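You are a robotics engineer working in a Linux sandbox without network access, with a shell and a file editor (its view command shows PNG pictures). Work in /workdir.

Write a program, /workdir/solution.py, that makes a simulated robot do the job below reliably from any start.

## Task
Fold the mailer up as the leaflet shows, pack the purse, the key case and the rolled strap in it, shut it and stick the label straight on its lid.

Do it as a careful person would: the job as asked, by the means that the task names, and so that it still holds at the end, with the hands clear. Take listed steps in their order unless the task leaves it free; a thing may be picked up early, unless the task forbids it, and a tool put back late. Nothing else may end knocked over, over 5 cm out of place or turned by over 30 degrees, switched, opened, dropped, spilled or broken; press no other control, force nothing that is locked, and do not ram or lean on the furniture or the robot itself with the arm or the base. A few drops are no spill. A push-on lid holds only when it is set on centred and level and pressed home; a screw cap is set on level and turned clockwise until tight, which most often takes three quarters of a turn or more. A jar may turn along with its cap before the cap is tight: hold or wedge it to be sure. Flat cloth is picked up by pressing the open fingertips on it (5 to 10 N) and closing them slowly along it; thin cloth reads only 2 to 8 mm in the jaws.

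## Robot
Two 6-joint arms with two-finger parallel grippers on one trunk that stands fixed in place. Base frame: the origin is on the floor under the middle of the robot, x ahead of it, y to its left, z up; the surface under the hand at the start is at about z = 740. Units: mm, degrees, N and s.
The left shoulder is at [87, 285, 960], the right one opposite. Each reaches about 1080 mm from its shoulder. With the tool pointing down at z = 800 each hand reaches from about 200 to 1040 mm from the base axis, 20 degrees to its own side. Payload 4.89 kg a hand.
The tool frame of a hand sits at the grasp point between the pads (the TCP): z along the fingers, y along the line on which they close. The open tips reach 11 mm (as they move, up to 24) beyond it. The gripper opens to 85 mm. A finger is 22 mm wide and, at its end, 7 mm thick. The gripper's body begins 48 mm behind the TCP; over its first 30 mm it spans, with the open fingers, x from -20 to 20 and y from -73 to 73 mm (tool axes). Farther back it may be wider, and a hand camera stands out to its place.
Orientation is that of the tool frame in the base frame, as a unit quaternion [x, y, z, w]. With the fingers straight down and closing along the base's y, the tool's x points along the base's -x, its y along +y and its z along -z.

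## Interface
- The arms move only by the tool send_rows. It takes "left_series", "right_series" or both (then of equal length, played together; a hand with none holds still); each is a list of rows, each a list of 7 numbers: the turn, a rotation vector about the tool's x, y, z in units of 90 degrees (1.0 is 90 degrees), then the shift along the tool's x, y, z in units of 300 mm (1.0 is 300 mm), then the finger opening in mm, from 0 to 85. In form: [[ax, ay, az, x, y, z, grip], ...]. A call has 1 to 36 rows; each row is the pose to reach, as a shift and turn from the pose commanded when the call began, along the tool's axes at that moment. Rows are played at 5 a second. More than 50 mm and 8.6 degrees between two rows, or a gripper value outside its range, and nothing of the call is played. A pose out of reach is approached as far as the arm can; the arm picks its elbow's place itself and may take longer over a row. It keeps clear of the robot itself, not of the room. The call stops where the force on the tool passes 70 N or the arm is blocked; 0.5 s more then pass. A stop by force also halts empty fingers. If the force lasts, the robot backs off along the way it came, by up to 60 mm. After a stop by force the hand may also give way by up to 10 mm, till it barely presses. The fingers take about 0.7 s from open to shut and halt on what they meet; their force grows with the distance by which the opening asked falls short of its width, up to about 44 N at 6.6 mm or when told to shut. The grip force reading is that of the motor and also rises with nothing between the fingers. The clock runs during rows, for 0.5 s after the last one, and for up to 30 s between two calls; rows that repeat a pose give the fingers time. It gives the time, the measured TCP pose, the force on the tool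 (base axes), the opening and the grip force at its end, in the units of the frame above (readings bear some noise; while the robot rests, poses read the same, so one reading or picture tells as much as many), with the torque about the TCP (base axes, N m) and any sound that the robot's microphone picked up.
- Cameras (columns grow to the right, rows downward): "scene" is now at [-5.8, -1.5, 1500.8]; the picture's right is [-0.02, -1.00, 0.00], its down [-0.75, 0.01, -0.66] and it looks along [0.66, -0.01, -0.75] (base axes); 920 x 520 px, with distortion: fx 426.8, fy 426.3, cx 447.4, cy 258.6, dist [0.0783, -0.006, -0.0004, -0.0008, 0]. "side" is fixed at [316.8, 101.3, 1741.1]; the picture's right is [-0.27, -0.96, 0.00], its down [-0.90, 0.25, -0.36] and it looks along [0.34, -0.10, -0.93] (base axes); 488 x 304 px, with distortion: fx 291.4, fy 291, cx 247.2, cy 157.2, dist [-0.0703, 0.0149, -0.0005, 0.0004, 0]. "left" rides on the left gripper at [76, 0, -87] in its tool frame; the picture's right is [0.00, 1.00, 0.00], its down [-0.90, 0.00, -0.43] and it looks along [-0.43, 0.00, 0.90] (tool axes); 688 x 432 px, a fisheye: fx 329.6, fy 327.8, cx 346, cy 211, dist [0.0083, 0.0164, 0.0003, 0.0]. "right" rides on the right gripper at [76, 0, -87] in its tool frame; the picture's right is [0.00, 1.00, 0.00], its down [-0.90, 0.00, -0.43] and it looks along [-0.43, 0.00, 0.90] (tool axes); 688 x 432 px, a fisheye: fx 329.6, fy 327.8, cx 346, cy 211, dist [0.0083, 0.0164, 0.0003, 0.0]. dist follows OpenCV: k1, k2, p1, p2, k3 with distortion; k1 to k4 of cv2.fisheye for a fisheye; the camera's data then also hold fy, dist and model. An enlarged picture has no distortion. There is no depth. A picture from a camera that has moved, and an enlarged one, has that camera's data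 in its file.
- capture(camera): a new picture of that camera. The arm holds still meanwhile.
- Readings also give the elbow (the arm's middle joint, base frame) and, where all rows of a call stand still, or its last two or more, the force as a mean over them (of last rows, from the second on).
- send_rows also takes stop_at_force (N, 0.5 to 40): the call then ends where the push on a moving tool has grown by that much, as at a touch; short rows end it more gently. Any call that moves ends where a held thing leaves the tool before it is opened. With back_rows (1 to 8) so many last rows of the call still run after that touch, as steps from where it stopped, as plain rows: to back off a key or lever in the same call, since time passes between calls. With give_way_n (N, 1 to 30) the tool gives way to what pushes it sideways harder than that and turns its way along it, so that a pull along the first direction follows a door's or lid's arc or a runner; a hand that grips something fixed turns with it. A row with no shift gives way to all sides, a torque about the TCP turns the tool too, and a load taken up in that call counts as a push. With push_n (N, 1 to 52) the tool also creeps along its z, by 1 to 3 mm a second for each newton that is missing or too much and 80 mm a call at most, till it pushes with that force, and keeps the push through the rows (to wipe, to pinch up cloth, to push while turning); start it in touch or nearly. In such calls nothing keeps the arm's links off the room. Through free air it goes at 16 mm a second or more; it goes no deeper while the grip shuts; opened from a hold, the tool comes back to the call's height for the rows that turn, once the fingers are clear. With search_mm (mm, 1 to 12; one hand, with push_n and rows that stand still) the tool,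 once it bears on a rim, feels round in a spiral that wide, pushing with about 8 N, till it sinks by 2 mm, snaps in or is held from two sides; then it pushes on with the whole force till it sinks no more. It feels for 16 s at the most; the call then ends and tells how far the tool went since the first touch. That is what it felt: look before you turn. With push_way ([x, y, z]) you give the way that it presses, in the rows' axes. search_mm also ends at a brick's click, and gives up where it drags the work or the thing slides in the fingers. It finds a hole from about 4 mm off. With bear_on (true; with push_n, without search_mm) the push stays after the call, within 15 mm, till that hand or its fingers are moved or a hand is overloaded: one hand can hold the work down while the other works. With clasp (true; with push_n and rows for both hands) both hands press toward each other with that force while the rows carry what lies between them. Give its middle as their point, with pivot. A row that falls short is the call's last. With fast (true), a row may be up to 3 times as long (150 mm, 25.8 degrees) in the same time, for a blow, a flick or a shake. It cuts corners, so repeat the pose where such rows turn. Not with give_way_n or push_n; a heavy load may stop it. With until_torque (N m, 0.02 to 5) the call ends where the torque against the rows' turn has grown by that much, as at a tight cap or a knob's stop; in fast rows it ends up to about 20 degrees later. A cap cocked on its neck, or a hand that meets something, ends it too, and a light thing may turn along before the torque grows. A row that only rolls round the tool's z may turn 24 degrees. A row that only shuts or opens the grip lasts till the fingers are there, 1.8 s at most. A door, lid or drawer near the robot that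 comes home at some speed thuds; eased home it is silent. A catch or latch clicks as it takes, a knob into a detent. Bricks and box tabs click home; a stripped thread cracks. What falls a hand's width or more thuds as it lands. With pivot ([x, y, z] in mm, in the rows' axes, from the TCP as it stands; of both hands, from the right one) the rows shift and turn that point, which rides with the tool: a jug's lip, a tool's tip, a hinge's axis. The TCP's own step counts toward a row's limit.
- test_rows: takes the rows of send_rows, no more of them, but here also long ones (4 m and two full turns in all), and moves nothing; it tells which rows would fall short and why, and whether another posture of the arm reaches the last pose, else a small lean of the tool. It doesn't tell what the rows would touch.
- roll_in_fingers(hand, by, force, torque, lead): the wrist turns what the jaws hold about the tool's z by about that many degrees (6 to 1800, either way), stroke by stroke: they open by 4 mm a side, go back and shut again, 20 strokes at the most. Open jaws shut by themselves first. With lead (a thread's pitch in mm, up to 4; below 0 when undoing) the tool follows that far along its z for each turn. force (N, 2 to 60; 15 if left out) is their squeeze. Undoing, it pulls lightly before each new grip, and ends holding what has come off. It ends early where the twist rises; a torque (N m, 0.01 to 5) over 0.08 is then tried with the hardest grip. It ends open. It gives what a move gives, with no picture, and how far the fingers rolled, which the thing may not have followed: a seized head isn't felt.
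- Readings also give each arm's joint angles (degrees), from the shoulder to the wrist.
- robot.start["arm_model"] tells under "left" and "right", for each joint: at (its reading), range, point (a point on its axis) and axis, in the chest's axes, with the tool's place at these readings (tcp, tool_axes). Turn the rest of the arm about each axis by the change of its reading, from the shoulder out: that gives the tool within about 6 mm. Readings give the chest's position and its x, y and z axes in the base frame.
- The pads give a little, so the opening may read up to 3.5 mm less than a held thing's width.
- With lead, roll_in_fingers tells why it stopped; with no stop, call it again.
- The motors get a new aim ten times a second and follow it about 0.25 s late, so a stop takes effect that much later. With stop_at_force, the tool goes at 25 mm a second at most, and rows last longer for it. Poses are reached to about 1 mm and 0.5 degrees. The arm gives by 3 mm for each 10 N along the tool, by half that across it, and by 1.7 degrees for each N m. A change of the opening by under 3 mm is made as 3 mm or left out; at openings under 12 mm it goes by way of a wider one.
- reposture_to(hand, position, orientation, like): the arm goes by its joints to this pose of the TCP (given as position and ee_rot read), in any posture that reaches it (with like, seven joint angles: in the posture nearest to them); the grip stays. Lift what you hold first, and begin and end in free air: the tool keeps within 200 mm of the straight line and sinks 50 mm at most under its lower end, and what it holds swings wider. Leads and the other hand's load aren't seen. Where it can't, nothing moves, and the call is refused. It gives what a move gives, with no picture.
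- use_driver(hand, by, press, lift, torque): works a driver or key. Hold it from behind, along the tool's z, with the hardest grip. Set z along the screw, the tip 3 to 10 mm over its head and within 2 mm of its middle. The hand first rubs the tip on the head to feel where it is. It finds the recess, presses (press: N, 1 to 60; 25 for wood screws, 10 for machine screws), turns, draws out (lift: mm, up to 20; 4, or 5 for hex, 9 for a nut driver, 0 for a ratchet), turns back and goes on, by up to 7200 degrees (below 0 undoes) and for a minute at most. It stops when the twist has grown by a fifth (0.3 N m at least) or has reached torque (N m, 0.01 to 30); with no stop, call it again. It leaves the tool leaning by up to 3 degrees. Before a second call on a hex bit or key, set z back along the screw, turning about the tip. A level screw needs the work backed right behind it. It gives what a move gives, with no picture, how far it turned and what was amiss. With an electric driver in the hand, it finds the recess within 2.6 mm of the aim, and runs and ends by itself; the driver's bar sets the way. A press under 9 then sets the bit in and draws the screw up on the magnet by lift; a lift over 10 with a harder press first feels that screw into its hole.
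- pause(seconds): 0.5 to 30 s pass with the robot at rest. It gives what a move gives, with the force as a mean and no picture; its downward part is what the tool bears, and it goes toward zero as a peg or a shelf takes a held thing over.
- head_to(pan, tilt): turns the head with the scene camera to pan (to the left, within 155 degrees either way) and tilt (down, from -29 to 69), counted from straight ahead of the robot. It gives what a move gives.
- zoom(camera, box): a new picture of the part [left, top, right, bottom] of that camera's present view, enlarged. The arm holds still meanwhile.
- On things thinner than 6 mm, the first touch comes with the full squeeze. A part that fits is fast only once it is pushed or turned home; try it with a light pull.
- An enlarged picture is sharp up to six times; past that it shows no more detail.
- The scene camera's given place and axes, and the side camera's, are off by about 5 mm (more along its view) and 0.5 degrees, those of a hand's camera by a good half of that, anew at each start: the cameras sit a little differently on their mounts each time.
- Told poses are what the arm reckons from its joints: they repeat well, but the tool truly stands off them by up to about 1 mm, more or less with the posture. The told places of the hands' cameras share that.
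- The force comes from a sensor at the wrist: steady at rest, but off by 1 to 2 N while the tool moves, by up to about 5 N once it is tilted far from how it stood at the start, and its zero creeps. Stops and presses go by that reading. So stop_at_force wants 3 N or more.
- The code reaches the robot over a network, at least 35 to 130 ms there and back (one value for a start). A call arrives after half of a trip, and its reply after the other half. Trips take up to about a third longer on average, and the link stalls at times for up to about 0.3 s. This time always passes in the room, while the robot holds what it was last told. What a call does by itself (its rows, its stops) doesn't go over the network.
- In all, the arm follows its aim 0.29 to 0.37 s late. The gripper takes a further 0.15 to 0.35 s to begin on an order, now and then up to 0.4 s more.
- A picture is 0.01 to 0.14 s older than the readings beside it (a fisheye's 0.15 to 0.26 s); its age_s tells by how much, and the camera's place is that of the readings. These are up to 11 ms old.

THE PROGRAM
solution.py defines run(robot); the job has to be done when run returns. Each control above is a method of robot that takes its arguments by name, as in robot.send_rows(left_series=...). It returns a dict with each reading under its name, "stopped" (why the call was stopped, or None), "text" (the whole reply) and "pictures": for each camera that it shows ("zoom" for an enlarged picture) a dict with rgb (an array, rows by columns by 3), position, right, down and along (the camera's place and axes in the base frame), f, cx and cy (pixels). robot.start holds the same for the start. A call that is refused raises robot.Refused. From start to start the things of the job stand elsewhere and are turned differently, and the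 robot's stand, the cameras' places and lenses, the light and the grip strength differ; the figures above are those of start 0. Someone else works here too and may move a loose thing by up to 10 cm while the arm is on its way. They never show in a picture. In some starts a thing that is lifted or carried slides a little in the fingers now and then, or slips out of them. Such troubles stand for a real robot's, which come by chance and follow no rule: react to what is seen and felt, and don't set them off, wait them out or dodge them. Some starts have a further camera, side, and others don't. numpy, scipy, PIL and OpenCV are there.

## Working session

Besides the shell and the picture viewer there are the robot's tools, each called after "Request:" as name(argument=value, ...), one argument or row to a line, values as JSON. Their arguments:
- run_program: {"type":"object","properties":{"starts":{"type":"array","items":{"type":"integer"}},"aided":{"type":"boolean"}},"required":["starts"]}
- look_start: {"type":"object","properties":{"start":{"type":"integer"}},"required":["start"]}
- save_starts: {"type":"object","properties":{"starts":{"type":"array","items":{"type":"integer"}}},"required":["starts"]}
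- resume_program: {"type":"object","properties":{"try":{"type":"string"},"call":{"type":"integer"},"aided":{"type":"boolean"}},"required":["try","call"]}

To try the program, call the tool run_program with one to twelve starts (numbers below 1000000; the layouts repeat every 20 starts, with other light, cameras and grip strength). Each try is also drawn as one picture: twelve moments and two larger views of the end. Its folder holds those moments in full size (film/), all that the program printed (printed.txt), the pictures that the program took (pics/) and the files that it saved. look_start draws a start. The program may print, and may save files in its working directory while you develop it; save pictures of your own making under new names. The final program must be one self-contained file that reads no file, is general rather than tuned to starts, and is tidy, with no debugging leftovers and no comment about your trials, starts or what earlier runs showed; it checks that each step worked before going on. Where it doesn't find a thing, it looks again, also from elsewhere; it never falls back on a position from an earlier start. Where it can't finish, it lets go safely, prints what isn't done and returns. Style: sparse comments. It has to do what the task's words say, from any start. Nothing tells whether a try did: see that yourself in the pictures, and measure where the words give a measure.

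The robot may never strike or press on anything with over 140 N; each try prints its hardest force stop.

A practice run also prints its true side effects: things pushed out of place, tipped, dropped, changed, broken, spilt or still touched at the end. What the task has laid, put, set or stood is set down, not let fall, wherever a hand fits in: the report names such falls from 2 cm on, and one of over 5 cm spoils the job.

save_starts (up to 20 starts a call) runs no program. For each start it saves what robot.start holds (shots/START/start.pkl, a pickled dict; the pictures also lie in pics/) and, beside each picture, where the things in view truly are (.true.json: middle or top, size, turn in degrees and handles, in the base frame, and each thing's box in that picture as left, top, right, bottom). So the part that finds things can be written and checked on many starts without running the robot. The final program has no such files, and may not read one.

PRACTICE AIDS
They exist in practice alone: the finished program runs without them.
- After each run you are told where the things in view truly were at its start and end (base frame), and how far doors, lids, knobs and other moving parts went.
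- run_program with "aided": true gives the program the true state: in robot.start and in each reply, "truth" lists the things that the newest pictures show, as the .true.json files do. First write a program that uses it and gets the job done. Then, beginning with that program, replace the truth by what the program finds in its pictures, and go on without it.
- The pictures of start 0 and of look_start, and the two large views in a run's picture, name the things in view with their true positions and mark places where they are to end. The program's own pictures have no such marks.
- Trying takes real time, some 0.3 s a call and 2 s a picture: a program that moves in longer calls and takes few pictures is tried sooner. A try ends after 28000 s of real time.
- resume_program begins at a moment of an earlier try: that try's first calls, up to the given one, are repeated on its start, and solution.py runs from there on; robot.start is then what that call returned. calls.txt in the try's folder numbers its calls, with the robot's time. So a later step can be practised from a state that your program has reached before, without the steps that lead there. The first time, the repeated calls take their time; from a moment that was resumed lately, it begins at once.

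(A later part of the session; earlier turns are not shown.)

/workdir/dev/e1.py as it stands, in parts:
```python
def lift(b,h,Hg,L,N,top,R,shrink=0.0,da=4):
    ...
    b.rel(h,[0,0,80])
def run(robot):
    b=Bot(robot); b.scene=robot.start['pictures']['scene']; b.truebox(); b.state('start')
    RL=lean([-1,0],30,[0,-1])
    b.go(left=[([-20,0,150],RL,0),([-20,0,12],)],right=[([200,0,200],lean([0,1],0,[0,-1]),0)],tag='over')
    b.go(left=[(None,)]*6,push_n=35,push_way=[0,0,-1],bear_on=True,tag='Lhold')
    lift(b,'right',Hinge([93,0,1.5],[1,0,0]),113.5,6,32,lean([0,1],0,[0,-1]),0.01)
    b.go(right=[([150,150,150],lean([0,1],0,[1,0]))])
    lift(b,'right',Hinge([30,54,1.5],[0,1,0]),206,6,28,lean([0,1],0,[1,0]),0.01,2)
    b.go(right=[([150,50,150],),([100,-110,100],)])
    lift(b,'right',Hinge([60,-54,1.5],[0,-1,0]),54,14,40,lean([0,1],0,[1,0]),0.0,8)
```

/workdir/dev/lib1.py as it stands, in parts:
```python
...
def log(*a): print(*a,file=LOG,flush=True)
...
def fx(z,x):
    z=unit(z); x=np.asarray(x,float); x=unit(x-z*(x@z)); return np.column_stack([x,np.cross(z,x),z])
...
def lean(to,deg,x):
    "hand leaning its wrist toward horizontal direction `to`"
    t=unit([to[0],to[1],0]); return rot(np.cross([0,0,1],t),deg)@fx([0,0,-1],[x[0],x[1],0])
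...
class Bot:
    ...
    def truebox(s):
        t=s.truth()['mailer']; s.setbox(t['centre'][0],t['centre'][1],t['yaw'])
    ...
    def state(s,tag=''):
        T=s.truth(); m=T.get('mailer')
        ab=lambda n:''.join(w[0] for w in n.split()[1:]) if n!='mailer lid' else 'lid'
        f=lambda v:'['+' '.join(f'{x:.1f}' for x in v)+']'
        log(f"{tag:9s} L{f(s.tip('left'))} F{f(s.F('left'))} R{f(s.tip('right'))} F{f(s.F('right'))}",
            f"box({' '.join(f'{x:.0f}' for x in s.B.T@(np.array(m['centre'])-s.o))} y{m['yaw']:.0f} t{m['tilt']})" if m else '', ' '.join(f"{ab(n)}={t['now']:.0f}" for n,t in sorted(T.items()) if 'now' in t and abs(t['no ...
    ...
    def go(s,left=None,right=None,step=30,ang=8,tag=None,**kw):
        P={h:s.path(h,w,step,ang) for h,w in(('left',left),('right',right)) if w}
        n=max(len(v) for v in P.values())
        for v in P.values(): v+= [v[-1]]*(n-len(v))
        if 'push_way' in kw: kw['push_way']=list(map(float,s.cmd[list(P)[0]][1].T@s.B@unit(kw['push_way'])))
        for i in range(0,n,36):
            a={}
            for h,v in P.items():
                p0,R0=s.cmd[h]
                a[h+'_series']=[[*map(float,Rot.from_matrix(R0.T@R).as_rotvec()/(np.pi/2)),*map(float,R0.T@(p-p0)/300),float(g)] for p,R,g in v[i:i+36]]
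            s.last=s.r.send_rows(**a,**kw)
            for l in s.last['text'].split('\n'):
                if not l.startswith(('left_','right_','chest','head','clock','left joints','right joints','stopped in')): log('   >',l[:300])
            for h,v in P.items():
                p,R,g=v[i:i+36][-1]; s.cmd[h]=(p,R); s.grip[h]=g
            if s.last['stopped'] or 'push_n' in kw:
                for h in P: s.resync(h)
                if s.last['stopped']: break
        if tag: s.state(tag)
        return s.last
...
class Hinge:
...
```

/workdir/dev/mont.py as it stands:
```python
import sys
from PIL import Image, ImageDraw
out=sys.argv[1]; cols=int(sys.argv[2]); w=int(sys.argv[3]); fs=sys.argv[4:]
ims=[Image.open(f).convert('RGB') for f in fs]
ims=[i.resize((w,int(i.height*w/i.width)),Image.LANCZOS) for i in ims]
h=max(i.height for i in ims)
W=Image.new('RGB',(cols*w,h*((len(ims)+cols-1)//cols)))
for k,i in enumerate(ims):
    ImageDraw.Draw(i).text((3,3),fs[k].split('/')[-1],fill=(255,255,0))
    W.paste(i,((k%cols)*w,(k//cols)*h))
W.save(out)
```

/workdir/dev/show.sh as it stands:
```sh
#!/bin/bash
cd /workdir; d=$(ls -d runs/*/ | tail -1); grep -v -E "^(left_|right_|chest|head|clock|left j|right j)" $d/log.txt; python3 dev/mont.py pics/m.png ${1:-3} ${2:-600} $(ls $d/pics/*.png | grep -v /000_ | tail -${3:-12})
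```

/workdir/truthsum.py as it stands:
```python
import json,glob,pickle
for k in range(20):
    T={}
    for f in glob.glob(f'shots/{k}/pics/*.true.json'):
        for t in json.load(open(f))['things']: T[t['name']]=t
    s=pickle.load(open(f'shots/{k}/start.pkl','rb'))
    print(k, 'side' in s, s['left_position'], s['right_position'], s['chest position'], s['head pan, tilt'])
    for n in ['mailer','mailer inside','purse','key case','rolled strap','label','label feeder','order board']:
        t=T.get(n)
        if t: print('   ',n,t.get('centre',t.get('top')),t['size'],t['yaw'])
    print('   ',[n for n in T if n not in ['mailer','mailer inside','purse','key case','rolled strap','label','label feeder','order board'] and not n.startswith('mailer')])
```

```bash
/workdir/dev/show.sh 3 600 | sed 's/L\[[^]]*\] F\[[^]]*\]//'
```

```text
start      R[146.3 -47.4 327.1] F[0.0 0.0 0.0] box(0 0 1 y-82 t0)  
over       R[199.7 -0.4 200.0] F[0.5 0.8 0.3] box(0 0 1 y-82 t0)  
Lhold      R[199.7 -1.1 200.5] F[0.1 0.9 0.1] box(0 0 1 y-82 t0)  
   > stops so far: 1, the hardest at 76 N
   > stops so far: 1, the hardest at 76 N
table      R[211.0 3.3 36.0] F[-4.4 -2.4 3.4] box(0 2 1 y-82 t0)  stopped in row 1 (right hand): the force on the tool changed by as muc
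   > stops so far: 1, the hardest at 76 N
build      R[196.1 4.3 35.4] F[0.4 1.4 0.5] box(0 2 1 y-82 t0)  
   > stops so far: 1, the hardest at 76 N
lift       R[164.9 3.6 92.9] F[0.3 0.6 -0.5] box(0 2 1 y-82 t0)  
   > stops so far: 1, the hardest at 76 N
off        R[180.3 3.6 93.2] F[0.3 1.0 0.1] box(0 2 1 y-82 t0)  
   > stops so far: 1, the hardest at 76 N
   > stops so far: 1, the hardest at 76 N
   > right hand out of reach, approached as far as the arm can: row 7 (row 7: joint 3 at its end (1 is at the shoulder); short by 13.0 mm and 0.0 degrees)
   > stops so far: 1, the hardest at 76 N
   > stops so far: 1, the hardest at 76 N
table      R[38.3 256.0 59.2] F[0.2 0.8 0.4] box(0 2 1 y-82 t0)  
   > stops so far: 1, the hardest at 76 N
build      R[37.8 250.7 59.1] F[-0.1 1.0 0.1] box(0 2 1 y-82 t0)  
   > stops so far: 1, the hardest at 76 N
lift       R[37.5 210.0 152.5] F[0.2 1.0 0.4] box(0 2 1 y-82 t0)  
   > stops so far: 1, the hardest at 76 N
off        R[38.4 224.9 152.7] F[0.5 -0.3 0.5] box(0 2 1 y-82 t0)  
   > right hand out of reach, approached as far as the arm can: row 3 (row 3: joint 3 at its end (1 is at the shoulder); short by 26.0 mm and 0.0 degrees)
   > stops so far: 1, the hardest at 76 N
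   > stops so far: 1, the hardest at 76 N
   > stops so far: 1, the hardest at 76 N
   > stops so far: 1, the hardest at 76 N
table      R[60.3 -113.6 -0.0] F[0.7 0.5 1.0] box(0 2 1 y-82 t0)  stopped in row 4 (right hand): the force on the tool changed by as muc
   > stops so far: 1, the hardest at 76 N
build      R[60.4 -80.6 0.4] F[-0.2 -0.1 0.3] box(-3 26 1 y-77 t0)  
   > stops so far: 1, the hardest at 76 N
lift       R[60.1 -50.2 30.2] F[-0.1 -0.3 0.0] box(-3 26 1 y-76 t0)  
   > stops so far: 1, the hardest at 76 N
off        R[60.0 -64.9 30.3] F[0.1 0.8 0.1] box(-3 26 1 y-76 t0)  
   > stops so far: 1, the hardest at 76 N
```

```bash
cd /workdir; python3 - <<'E'
s=open('dev/lib1.py').read()
s=s.replace("'stopped in'))","'stopped in','stops so far'))")
open('dev/lib1.py','w').write(s)
s=open('dev/e1.py').read()
s=s[:s.index('def run')]+'''def run(robot):
    b=Bot(robot); b.scene=robot.start['pictures']['scene']; b.truebox(); b.state('start')
    b.go(right=[([10,-10,150],lean([1,0.3],30,[0,-1]),0),([10,-10,12],)],left=[([-200,0,200],lean([0,1],0,[0,-1]),0)],tag='over')
    b.go(right=[(None,)]*6,push_n=40,push_way=[0,0,-1],bear_on=True,tag='hold')
    lift(b,'left',Hinge([-93,0,1.5],[-1,0,0]),113.5,6,32,lean([0,1],0,[0,-1]),0.01)
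    b.go(left=[([-150,-110,100],lean([0,1],0,[-1,0]))])
    lift(b,'left',Hinge([-45,-54,1.5],[0,-1,0]),54,14,40,lean([0,1],0,[-1,0]),0.0,8)
'''
open('dev/e1.py','w').write(s)
E
cat dev/lib1.py dev/e1.py > solution.py
```

```text
(no output)
```

Request:
run_program(
  starts=[9],
  aided=true,
)

```text
start 9: the program ran to its end; ended at 32 s after 17 calls; force stops 0; side effects: parcel is still touched; picture: runs/014_start9/film.png
truly, at the start (base frame, mm): mailer middle [579.0, 62.0, 741.0], turned -82.0 degrees; purse middle [606.0, 460.0, 758.0], turned -103.0 degrees; mailer inside top [583.0, 63.0, 743.0], turned -82.0 degrees; key case middle [687.0, 433.0, 758.0], turned -114.0 degrees; rolled strap middle [768.0, 406.0, 759.0], turned 71.0 degrees; label middle [588.0, -226.0, 815.0], turned -96.0 degrees; order board middle [687.0, 433.0, 744.0], turned -109.0 degrees; mailer left inner wall middle [553.0, 243.0, 741.0], turned to 0.0 degrees (shut 90.0, open 0.0); mailer left wall top middle [557.0, 213.0, 741.0], turned to 0.0 degrees (shut 90.0, open 0.0); mailer left outer wall middle [562.0, 182.0, 741.0], turned to -0.0 degrees (shut 90.0, open 0.0); mailer right front ear middle [516.0, -62.0, 741.0], turned to -0.0 degrees (shut 90.0, open 0.0); mailer right wall top middle [601.0, -88.0, 741.0], turned to 0.0 degrees (shut 90.0, open 0.0); mailer right outer wall middle [596.0, -57.0, 741.0], turned to -0.0 degrees (shut 90.0, open 0.0); mailer right inner wall middle [605.0, -118.0, 741.0], turned to 0.0 degrees (shut 90.0, open 0.0); label feeder middle [648.0, -233.0, 777.0], turned -96.0 degrees; mailer left back ear middle [642.0, 186.0, 741.0], turned to 0.0 degrees (shut 90.0, open 0.0)
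truly, at the end (base frame, mm): mailer middle [584.0, 63.0, 741.0], turned -83.0 degrees; purse middle [606.0, 460.0, 758.0], turned -103.0 degrees; mailer inside top [588.0, 64.0, 743.0], turned -83.0 degrees; key case middle [687.0, 433.0, 758.0], turned -114.0 degrees; rolled strap middle [768.0, 406.0, 759.0], turned 71.0 degrees; label middle [588.0, -226.0, 815.0], turned -96.0 degrees; mailer front wall middle [504.0, 53.0, 746.0], turned to 8.8 degrees (shut 90.0, open 0.0); mailer back wall middle [665.0, 74.0, 742.0], turned to 0.1 degrees (shut 90.0, open 0.0); mailer right outer wall middle [599.0, -57.0, 742.0], turned to 0.3 degrees (shut 90.0, open 0.0); mailer right front ear middle [519.0, -60.0, 745.0], turned to 0.0 degrees (shut 90.0, open 0.0); mailer right back ear middle [678.0, -39.0, 742.0], turned to 0.0 degrees (shut 90.0, open 0.0); mailer right wall top middle [603.0, -88.0, 742.0], turned to -0.0 degrees (shut 90.0, open 0.0); mailer left outer wall middle [568.0, 183.0, 742.0], turned to 0.5 degrees (shut 90.0, open 0.0); mailer left front ear middle [490.0, 165.0, 745.0], turned to 0.0 degrees (shut 90.0, open 0.0); mailer right inner wall middle [607.0, -118.0, 742.0], turned to -0.0 degrees (shut 90.0, open 0.0); mailer left back ear middle [649.0, 186.0, 742.0], turned to 0.1 degrees (shut 90.0, open 0.0)
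truly, parts that move: mailer left inner wall turns from 90 (shut) to 0 (open) degrees: 0 at the start, 0 to 0.5 on the way, 0.5 at the end; mailer left wall top turns from 90 (shut) to 0 (open) degrees: 0 at the start, 0 to 0.3 on the way, 0.3 at the end; mailer left outer wall turns from 90 (shut) to 0 (open) degrees: -0 at the start, -0 to 0.6 on the way, 0.5 at the end; mailer right front ear turns from 90 (shut) to 0 (open) degrees: -0 at the start, -0 to -0 on the way, 0 at the end; mailer right wall top turns from 90 (shut) to 0 (open) degrees: 0 at the start, 0 to 0 on the way, -0 at the end; mailer right outer wall turns from 90 (shut) to 0 (open) degrees: -0 at the start, -0 to 0.3 on the way, 0.3 at the end; mailer right inner wall turns from 90 (shut) to 0 (open) degrees: 0 at the start, 0 to 0 on the way, -0 at the end; mailer left back ear turns from 90 (shut) to 0 (open) degrees: 0 at the start, 0 to 0.1 on the way, 0.1 at the end
```

```bash
/workdir/dev/show.sh 3 600 | sed 's/R\[[^]]*\] F\[[^]]*\]//'
```

```text
start     L[-331.4 7.5 254.0] F[0.0 0.0 0.0]  box(0 0 1 y-82 t0)  
over      L[-199.7 -0.1 200.1] F[-0.6 0.1 -0.2]  box(0 0 1 y-82 t0)  
hold      L[-199.6 -0.8 200.9] F[-0.6 0.1 -0.3]  box(0 0 1 y-82 t0)  
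table     L[-211.6 1.5 -0.5] F[-0.3 -1.3 1.1]  box(-1 0 1 y-82 t0)  stopped in row 4 (left hand): the force on the tool changed by as much
build     L[-207.9 1.3 -0.5] F[-4.1 -1.4 1.1]  box(-1 1 1 y-82 t0)  
lift      L[-190.5 1.1 59.6] F[0.1 0.3 0.0]  box(-1 1 1 y-82 t0)  
off       L[-205.4 0.9 59.8] F[-0.0 0.6 -0.3]  box(-1 1 1 y-82 t0)  
table     L[-43.4 -112.5 -0.0] F[-0.3 0.0 -0.2]  box(-1 1 1 y-82 t0)  stopped in row 4 (left hand): the force on the tool changed by as much
build     L[-44.7 -104.9 -0.5] F[-1.2 -10.6 4.4]  box(-1 3 1 y-82 t0)  
lift      L[-44.6 -87.4 34.2] F[-0.1 -0.4 -0.4]  box(-0 5 1 y-83 t0) fw=9 
off       L[-44.8 -102.2 34.0] F[0.5 0.7 -0.3]  box(-0 5 1 y-83 t0) fw=9 
```

```bash
cd /workdir
cat > dev/e3.py <<'E'
def run(robot):
    b=Bot(robot); b.o=np.array([0,0,740.])
    b.go(left=[([500,550,330],fx([0,0,-1],[-1,0,0]),0)],right=[([500,-150,200],fx([0,0,-1],[-1,0,0]),0)])
    p0,R0=b.cmd['right']
    def test(t,R):
        p=b.o+t-R[:,2]*24
        r=robot.test_rows(right_series=[[*map(float,Rot.from_matrix(R0.T@R).as_rotvec()/(np.pi/2)),*map(float,R0.T@(p-p0)/300),0.]])
        return r['text']
    first=True
    for x in (350,420,490,560,660):
      for y in (-120,60):
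        for az in (180,225,270):
            s=''
            for l in (15,30,45,60,75):
                to=[np.cos(np.radians(az)),np.sin(np.radians(az))]
                t=test(np.array([x,y,10.]),lean(to,l,[-1,0] if az!=180 else [0,-1]))
                if first: log(t); first=False
                bad='short' in t and 'no row' not in t.lower() and 'none' not in t.lower()
                print(x,y,az,l,t.replace('\n',' | ')[:400],file=open('all.txt','a'))
E
cat dev/lib1.py dev/e3.py > solution.py
```

```text
(no output)
```

Request:
run_program(
  starts=[16],
  aided=true,
)

```text
start 16: the program ran to its end; ended at 19 s after 151 calls; force stops 0; side effects: none; picture: runs/015_start16/film.png
truly, at the start (base frame, mm): mailer middle [500.0, -76.0, 741.0], turned -103.0 degrees; purse middle [466.0, 251.0, 758.0], turned -67.0 degrees; mailer inside top [504.0, -77.0, 743.0], turned -103.0 degrees; key case middle [547.0, 275.0, 758.0], turned -78.0 degrees; rolled strap middle [628.0, 300.0, 759.0], turned 107.0 degrees; label middle [593.0, -388.0, 815.0], turned -91.0 degrees; mailer right back ear middle [552.0, -205.0, 741.0], turned to 0.0 degrees (shut 90.0, open 0.0); mailer right lid wing middle [635.0, -212.0, 741.0], turned to 0.0 degrees (shut 90.0, open 0.0); order board middle [547.0, 275.0, 744.0], turned -73.0 degrees; mailer back wall middle [580.0, -94.0, 741.0], turned to -0.0 degrees (shut 90.0, open 0.0); mailer lid middle [657.0, -113.0, 741.0], turned to -0.0 degrees (shut 90.0, open 0.0); mailer right outer wall middle [472.0, -193.0, 741.0], turned to -0.0 degrees (shut 90.0, open 0.0); mailer right wall top middle [465.0, -223.0, 741.0], turned to 0.0 degrees (shut 90.0, open 0.0); mailer right inner wall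 middle [458.0, -253.0, 741.0], turned to 0.0 degrees (shut 90.0, open 0.0); mailer tuck flap middle [732.0, -130.0, 741.0], turned to -0.0 degrees (shut 90.0, open 0.0); label feeder middle [653.0, -389.0, 777.0], turned -91.0 degrees
truly, at the end (base frame, mm): mailer middle [500.0, -76.0, 741.0], turned -103.0 degrees; purse middle [466.0, 251.0, 758.0], turned -67.0 degrees; mailer inside top [504.0, -77.0, 743.0], turned -103.0 degrees; key case middle [547.0, 275.0, 758.0], turned -78.0 degrees; rolled strap middle [628.0, 300.0, 759.0], turned 107.0 degrees; label middle [593.0, -388.0, 815.0], turned -91.0 degrees; mailer right outer wall middle [472.0, -193.0, 741.0], turned to -0.0 degrees (shut 90.0, open 0.0); mailer right back ear middle [552.0, -205.0, 741.0], turned to 0.0 degrees (shut 90.0, open 0.0); mailer right wall top middle [465.0, -223.0, 741.0], turned to 0.0 degrees (shut 90.0, open 0.0); mailer back wall middle [580.0, -94.0, 741.0], turned to -0.0 degrees (shut 90.0, open 0.0); mailer right front ear middle [396.0, -168.0, 741.0], turned to -0.0 degrees (shut 90.0, open 0.0); mailer right inner wall middle [458.0, -253.0, 741.0], turned to 0.0 degrees (shut 90.0, open 0.0); mailer front wall middle [421.0, -57.0, 741.0], turned to 0.0 degrees (shut 90.0, open 0.0); mailer right lid wing middle [635.0, -212.0, 741.0], turned to 0.0 degrees (shut 90.0, open 0.0); mailer lid middle [657.0, -113.0, 741.0], turned to -0.0 degrees (shut 90.0, open 0.0); mailer left outer wall middle [528.0, 42.0, 741.0], turned to -0.0 degrees (shut 90.0, open 0.0)
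truly, parts that move: mailer right back ear turns from 90 (shut) to 0 (open) degrees: 0 at the start, 0 to 0 on the way, 0 at the end; mailer right lid wing turns from 90 (shut) to 0 (open) degrees: 0 at the start, 0 to 0 on the way, 0 at the end; mailer back wall turns from 90 (shut) to 0 (open) degrees: -0 at the start, -0 to -0 on the way, -0 at the end; mailer lid turns from 90 (shut) to 0 (open) degrees: -0 at the start, -0 to -0 on the way, -0 at the end; mailer right outer wall turns from 90 (shut) to 0 (open) degrees: -0 at the start, -0 to -0 on the way, -0 at the end; mailer right wall top turns from 90 (shut) to 0 (open) degrees: 0 at the start, 0 to 0 on the way, 0 at the end; mailer right inner wall turns from 90 (shut) to 0 (open) degrees: 0 at the start, 0 to 0 on the way, 0 at the end; mailer tuck flap turns from 90 (shut) to 0 (open) degrees: -0 at the start, -0 to -0 on the way, -0 at the end
```

```bash
cd /workdir; d=$(ls -d runs/*/ | tail -1); head -c 600 $d/log.txt; echo; head -5 $d/all.txt | cut -c1-400
```

```text
every row is in reach

350 -120 180 15 every row is in reach
350 -120 180 30 every row is in reach
350 -120 180 45 every row is in reach
350 -120 180 60 right hand would fall short: row 1 (row 1: the arm would meet the robot's body; short by 28.0 mm and 11.0 degrees; no clear posture reaches the last pose from here; it does with the tool turned by [-5.0, 11.0, -9.0] degrees about the base axes)
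350 -120 180 75 right hand would fall short: row 1 (row 1: the arm would meet the robot's body; short by 61.0 mm and 25.0 degrees; no clear posture reaches the last pose from here; it does with the tool turned by [-5.0, 21.0, -20.0] degrees about the base axes)
```

```bash
cd /workdir; ls; ls dev runs; cat dev/lib1.py
```

```text
dev
pics
runs
shots
solution.py
start0
truthsum.py
dev:
cam.py
e1.py
e2.py
e3.py
lib0.py
lib1.py
mont.py
show.sh

runs:
002_start0
003_start0
004_start0
005_start0
006_start0
007_start0
008_start0
009_start0
010_start0
011_start0
012_start0
013_start9
014_start9
015_start16
import numpy as np, time, json
from scipy.spatial.transform import Rotation as Rot
np.set_printoptions(precision=1, suppress=True, linewidth=200)
LOG=open('log.txt','w')
def log(*a): print(*a,file=LOG,flush=True)
def unit(v):
    v=np.asarray(v,float); return v/np.linalg.norm(v)
def fx(z,x):
    z=unit(z); x=np.asarray(x,float); x=unit(x-z*(x@z)); return np.column_stack([x,np.cross(z,x),z])
def rot(axis,deg): return Rot.from_rotvec(unit(axis)*np.radians(deg)).as_matrix()
def reach(w): return np.sqrt(57.5**2-(37-(85.4-w)/2)**2)-33
def lean(to,deg,x):
    "hand leaning its wrist toward horizontal direction `to`"
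    t=unit([to[0],to[1],0]); return rot(np.cross([0,0,1],t),deg)@fx([0,0,-1],[x[0],x[1],0])
H=('left','right')
class Bot:
    def __init__(s,robot):
        s.r=robot; s.last=robot.start
        s.cmd={h:s.meas(h) for h in H}
        s.grip={h:min(85,max(0,robot.start[h+'_grip_width'])) for h in H}
        s.o=np.array([0,0,740.]); s.B=np.eye(3); s.seen={}; s.pt={h:np.zeros(3) for h in H}
    def setbox(s,x,y,yaw):
        s.o=np.array([x,y,740.]); s.B=rot([0,0,1],yaw)
    def truth(s):
        for t in s.last.get('truth',[]): s.seen[t['name']]=t
        return {t['name']:t for t in s.last.get('truth',[])}
    def truebox(s):
        t=s.truth()['mailer']; s.setbox(t['centre'][0],t['centre'][1],t['yaw'])
    def meas(s,h):
        return np.array(s.last[h+'_position'],float),Rot.from_quat(s.last[h+'_ee_rot']).as_matrix()
    def tip(s,h,cmd=False):
        p,R=s.cmd[h] if cmd else s.meas(h); return s.B.T@(p+R@s.off(h,s.grip[h])-s.o)
    def off(s,h,g): return s.pt[h]+[0,0,reach(g)]
    def F(s,h): return s.B.T@np.array(s.last[h+'_force'])
    def state(s,tag=''):
        T=s.truth(); m=T.get('mailer')
        ab=lambda n:''.join(w[0] for w in n.split()[1:]) if n!='mailer lid' else 'lid'
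        f=lambda v:'['+' '.join(f'{x:.1f}' for x in v)+']'
        log(f"{tag:9s} L{f(s.tip('left'))} F{f(s.F('left'))} R{f(s.tip('right'))} F{f(s.F('right'))}",
            f"box({' '.join(f'{x:.0f}' for x in s.B.T@(np.array(m['centre'])-s.o))} y{m['yaw']:.0f} t{m['tilt']})" if m else '', ' '.join(f"{ab(n)}={t['now']:.0f}" for n,t in sorted(T.items()) if 'now' in t and abs(t['now'])>0.6), (s.last['stopped'] or '')[:70])
    def path(s,h,wps,step,ang):
        p,R=s.cmd[h]; g=s.grip[h]; out=[]; t=p+R@s.off(h,g)
        for w in wps:
            t1=t if w[0] is None else s.o+s.B@np.asarray(w[0],float); R1=R if len(w)<2 or w[1] is None else s.B@w[1]; g=g if len(w)<3 or w[2] is None else w[2]
            rv=Rot.from_matrix(R.T@R1).as_rotvec()
            n=max(1,int(np.ceil(max(np.linalg.norm(t1-t)/step,np.degrees(np.linalg.norm(rv))/ang)-1e-6)))
            for i in range(1,n+1):
                Ri=R@Rot.from_rotvec(rv*i/n).as_matrix(); out.append((t+(t1-t)*i/n-Ri@s.off(h,g),Ri,g))
            t,R=t1,R1
        return out
    def go(s,left=None,right=None,step=30,ang=8,tag=None,**kw):
        P={h:s.path(h,w,step,ang) for h,w in(('left',left),('right',right)) if w}
        n=max(len(v) for v in P.values())
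        for v in P.values(): v+= [v[-1]]*(n-len(v))
        if 'push_way' in kw: kw['push_way']=list(map(float,s.cmd[list(P)[0]][1].T@s.B@unit(kw['push_way'])))
        for i in range(0,n,36):
            a={}
            for h,v in P.items():
                p0,R0=s.cmd[h]
                a[h+'_series']=[[*map(float,Rot.from_matrix(R0.T@R).as_rotvec()/(np.pi/2)),*map(float,R0.T@(p-p0)/300),float(g)] for p,R,g in v[i:i+36]]
            s.last=s.r.send_rows(**a,**kw)
            for l in s.last['text'].split('\n'):
                if not l.startswith(('left_','right_','chest','head','clock','left joints','right joints','stopped in','stops so far')): log('   >',l[:300])
            for h,v in P.items():
                p,R,g=v[i:i+36][-1]; s.cmd[h]=(p,R); s.grip[h]=g
            if s.last['stopped'] or 'push_n' in kw:
                for h in P: s.resync(h)
                if s.last['stopped']: break
        if tag: s.state(tag)
        return s.last
    def resync(s,h):
        p,R=s.meas(h); f=R.T@np.array(s.last[h+'_force'])
        s.cmd[h]=(p-R@(f*[.15,.15,.3])*(np.linalg.norm(f)>2),R)
    def rel(s,h,d,**kw): return s.go(**{h:[(s.tip(h,True)+d,)]},**kw)
    def cap(s,cam='scene',tag=None):
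        s.last={**s.last,**s.r.capture(camera=cam)}
        if tag: s.state(tag)
    def zoom(s,half=230,c=(0,40,30),cam='scene',tag=None):
        k=s.scene; d=s.o+s.B@np.array(c)-k['position']; z=d@k['along']
        x=k['cx']+k['f']*(d@k['right'])/z; y=k['cy']+k['f']*(d@k['down'])/z; r=half*k['f']/z
        s.last={**s.last,**s.r.zoom(camera=cam,box=[int(x-r),int(y-r*.6),int(x+r),int(y+r*.6)])}
        if tag: s.state(tag)
def tipshape(g):
    z=reach(g); out=[]
    for a in np.radians(np.arange(0,91,15)):
        for sx in(-1,1):
            for y in(-g/2-6.2,g/2+6.2): out.append([sx*(6+5*np.sin(a)),y,-5+5*np.cos(a)])
    return np.array(out)
def support(R,n,g=0):
    P=tipshape(g)@R.T; d=P@n; w=np.exp((d-d.max())/0.3); q=(w@P)/w.sum(); return q+n*(d.max()-q@n)
class Hinge:
    def __init__(s,o,d,n=(0,0,1)):
        s.o=np.array(o,float); s.d=unit(d); s.n=unit(n); s.a=np.cross(s.d,s.n)
    def at(s,th,r,off=0):
        Q=rot(s.a,th); return s.o+r*(Q@s.d)+off*(Q@s.n)
    def poke(s,th,r,R,g=0,gap=0):
        n=rot(s.a,th)@s.n; return s.at(th,r,-1.5-gap)-support(R,n,g)
    def wedge(s,th,L,l,R,gap=0):
        "finger side carries the edge until the panel is parallel to it, then the tip pushes the face"
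        n=rot(s.a,th)@s.n; z=R[:,2]
        if z@n>0: return s.poke(th,L-l+3,R,0,gap)
        m=unit(n-z*(n@z)); return s.at(th,L,-1.5-gap)+z*l-m*max(abs(m@R[:,0])*11+abs(m@R[:,1])*6.2,0)
```

```bash
cd /workdir; cat dev/cam.py; cat dev/show.sh; cat dev/e2.py | head -120; python3 truthsum.py 2>/dev/null | head -60
```

```text
import numpy as np, json, cv2
from PIL import Image
def load(f):
    c=json.load(open(f.replace('.png','.json'))); c['rgb']=np.array(Image.open(f).convert('RGB')); return c
def project(c,P):
    P=np.asarray(P,float); d=P-np.asarray(c['position'])
    x=d@np.asarray(c['right']); y=d@np.asarray(c['down']); z=d@np.asarray(c['along'])
    k=c.get('dist'); fy=c.get('fy',c['f'])
    if c.get('model')=='fisheye':
        r=np.hypot(x,y)+1e-9; t=np.arctan2(r,z); td=t*(1+k[0]*t**2+k[1]*t**4+k[2]*t**6+k[3]*t**8)
        a,b=x/r*td,y/r*td
    else:
        a,b=x/z,y/z
        if k is not None:
            r2=a*a+b*b; s=1+k[0]*r2+k[1]*r2*r2+k[4]*r2**3
            a,b=a*s+2*k[2]*a*b+k[3]*(r2+2*a*a),b*s+k[2]*(r2+2*b*b)+2*k[3]*a*b
    return np.stack([c['f']*a+c['cx'],fy*b+c['cy']],-1)
def ortho(c,o,yaw,ur,vr,z,s):
    u=np.arange(ur[0],ur[1],1/s); v=np.arange(vr[1],vr[0],-1/s)
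    U,V=np.meshgrid(u,v); ca,sa=np.cos(np.radians(yaw)),np.sin(np.radians(yaw))
    P=np.stack([o[0]+ca*U-sa*V,o[1]+sa*U+ca*V,np.full_like(U,z)],-1)
    q=project(c,P).astype(np.float32)
    return cv2.remap(c['rgb'],q[...,0],q[...,1],cv2.INTER_CUBIC)
#!/bin/bash
cd /workdir; d=$(ls -d runs/*/ | tail -1); grep -v -E "^(left_|right_|chest|head|clock|left j|right j)" $d/log.txt; python3 dev/mont.py pics/m.png ${1:-3} ${2:-600} $(ls $d/pics/*.png | grep -v /000_ | tail -${3:-12})
def run(robot):
    b=Bot(robot); b.scene=robot.start['pictures']['scene']; b.o=np.zeros(3)
    RL=lean([0,1],65,[0,-1])
    b.go(left=[([600,80,900],RL,85)],right=[([600,-90,840],lean([0,-1],45,[0,-1]),0)],tag='a')
    def shot(box):
        r=robot.zoom(camera='left',box=box); p,R=b.meas('right'); log(json.dumps([p.tolist(),R.tolist()]))
    shot([200,0,490,290])
    b.go(right=[(None,None,85)]*5)
    shot([200,0,490,290])
    b.go(right=[(None,lean([0,-1],45,[-1,0]),0)]*5)
    shot([200,0,490,290])
0 False [516.7, 373.4, 1053.4] [615.9, -178.5, 1022.1] [0.0, 0.2, 960.0] [-1.0, 49.0]
    mailer [637.0, 42.0, 741.0] [186.0, 108.0, 3.0] -81.0
    mailer inside [641.0, 43.0, 743.0] [142.0, 81.0] -81.0
    purse [617.0, 347.0, 758.0] [56.0, 50.0, 19.0] -77.0
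    key case [702.0, 357.0, 758.0] [72.0, 34.0, 18.0] -88.0
    rolled strap [786.0, 366.0, 759.0] [52.0, 52.0, 20.0] 97.0
    label [633.0, -272.0, 815.0] [80.0, 46.0, 0.0] -82.0
    label feeder [692.0, -263.0, 777.0] [120.0, 118.0, 75.0] -82.0
    order board [702.0, 357.0, 744.0] [130.0, 260.0, 9.0] -83.0
    []
1 False [610.6, 433.7, 1012.5] [676.6, -94.3, 977.3] [-0.0, -0.0, 960.0] [9.3, 43.9]
    mailer [743.0, 129.0, 741.0] [186.0, 108.0, 3.0] -54.0
    mailer inside [746.0, 131.0, 743.0] [142.0, 81.0] -54.0
    purse [686.0, 429.0, 758.0] [56.0, 50.0, 19.0] -70.0
    key case [769.0, 449.0, 758.0] [72.0, 34.0, 18.0] -81.0
    rolled strap [851.0, 470.0, 759.0] [52.0, 52.0, 20.0] 104.0
    label [788.0, -222.0, 815.0] [80.0, 46.0, 0.0] -101.0
    label feeder [847.0, -234.0, 777.0] [120.0, 118.0, 75.0] -101.0
    order board [769.0, 449.0, 744.0] [130.0, 260.0, 9.0] -76.0
    []
2 False [529.0, 185.7, 1060.9] [623.2, -273.3, 1054.3] [-0.0, -0.2, 960.0] [-2.6, 48.8]
    mailer [637.0, -108.0, 741.0] [186.0, 108.0, 3.0] -124.0
    mailer inside [641.0, -111.0, 743.0] [142.0, 81.0] -124.0
    purse [776.0, 301.0, 758.0] [56.0, 50.0, 19.0] 106.0
    key case [693.0, 287.0, 758.0] [72.0, 34.0, 18.0] 95.0
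    rolled strap [609.0, 272.0, 759.0] [52.0, 52.0, 20.0] -80.0
    label [649.0, -373.0, 815.0] [80.0, 46.0, 0.0] -119.0
    label feeder [702.0, -402.0, 777.0] [120.0, 118.0, 75.0] -119.0
    order board [693.0, 287.0, 744.0] [130.0, 260.0, 9.0] 100.0
    []
3 False [694.3, 352.1, 1046.4] [632.2, -164.0, 1009.2] [-0.1, -0.1, 959.9] [-4.2, 50.9]
    mailer [564.0, -8.0, 741.0] [186.0, 108.0, 3.0] -98.0
    mailer inside [567.0, -8.0, 743.0] [142.0, 81.0] -98.0
    purse [680.0, 302.0, 758.0] [56.0, 50.0, 19.0] 100.0
    key case [595.0, 295.0, 758.0] [72.0, 34.0, 18.0] 89.0
    rolled strap [510.0, 288.0, 759.0] [52.0, 52.0, 20.0] -86.0
    label [642.0, -375.0, 815.0] [80.0, 46.0, 0.0] -70.0
    label feeder [698.0, -355.0, 777.0] [120.0, 118.0, 75.0] -70.0
    order board [595.0, 295.0, 744.0] [130.0, 260.0, 9.0] 94.0
    []
4 False [668.7, 452.1, 1067.5] [545.5, -127.4, 1070.5] [-0.0, -0.0, 959.9] [3.6, 47.9]
    mailer [619.0, 61.0, 741.0] [186.0, 108.0, 3.0] -128.0
    mailer inside [622.0, 58.0, 743.0] [142.0, 81.0] -128.0
    purse [660.0, 383.0, 758.0] [56.0, 50.0, 19.0] -84.0
    key case [745.0, 384.0, 758.0] [72.0, 34.0, 18.0] -95.0
    rolled strap [830.0, 385.0, 759.0] [52.0, 52.0, 20.0] 90.0
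    label [576.0, -242.0, 815.0] [80.0, 46.0, 0.0] -90.0
    label feeder [636.0, -241.0, 777.0] [120.0, 118.0, 75.0] -90.0
    order board [745.0, 384.0, 744.0] [130.0, 260.0, 9.0] -90.0
    ['flannel']
5 False [658.3, 436.9, 1072.3] [609.3, -146.5, 991.8] [-0.1, 0.2, 959.9] [12.3, 52.1]
    mailer [550.0, 15.0, 741.0] [186.0, 108.0, 3.0] -70.0
    mailer inside [554.0, 16.0, 743.0] [142.0, 81.0] -70.0
    purse [561.0, 342.0, 758.0] [56.0, 50.0, 19.0] 11.0
    key case [554.0, 426.0, 758.0] [72.0, 34.0, 18.0] 0.0
    rolled strap [548.0, 511.0, 759.0] [52.0, 52.0, 20.0] -175.0
    label [607.0, -271.0, 815.0] [80.0, 46.0, 0.0] -106.0
    label feeder [665.0, -287.0, 777.0] [120.0, 118.0, 75.0] -106.0
    []
6 False [531.8, 381.5, 980.5] [649.5, -107.3, 994.1] [-0.1, -0.1, 959.9] [1.1, 49.1]
```

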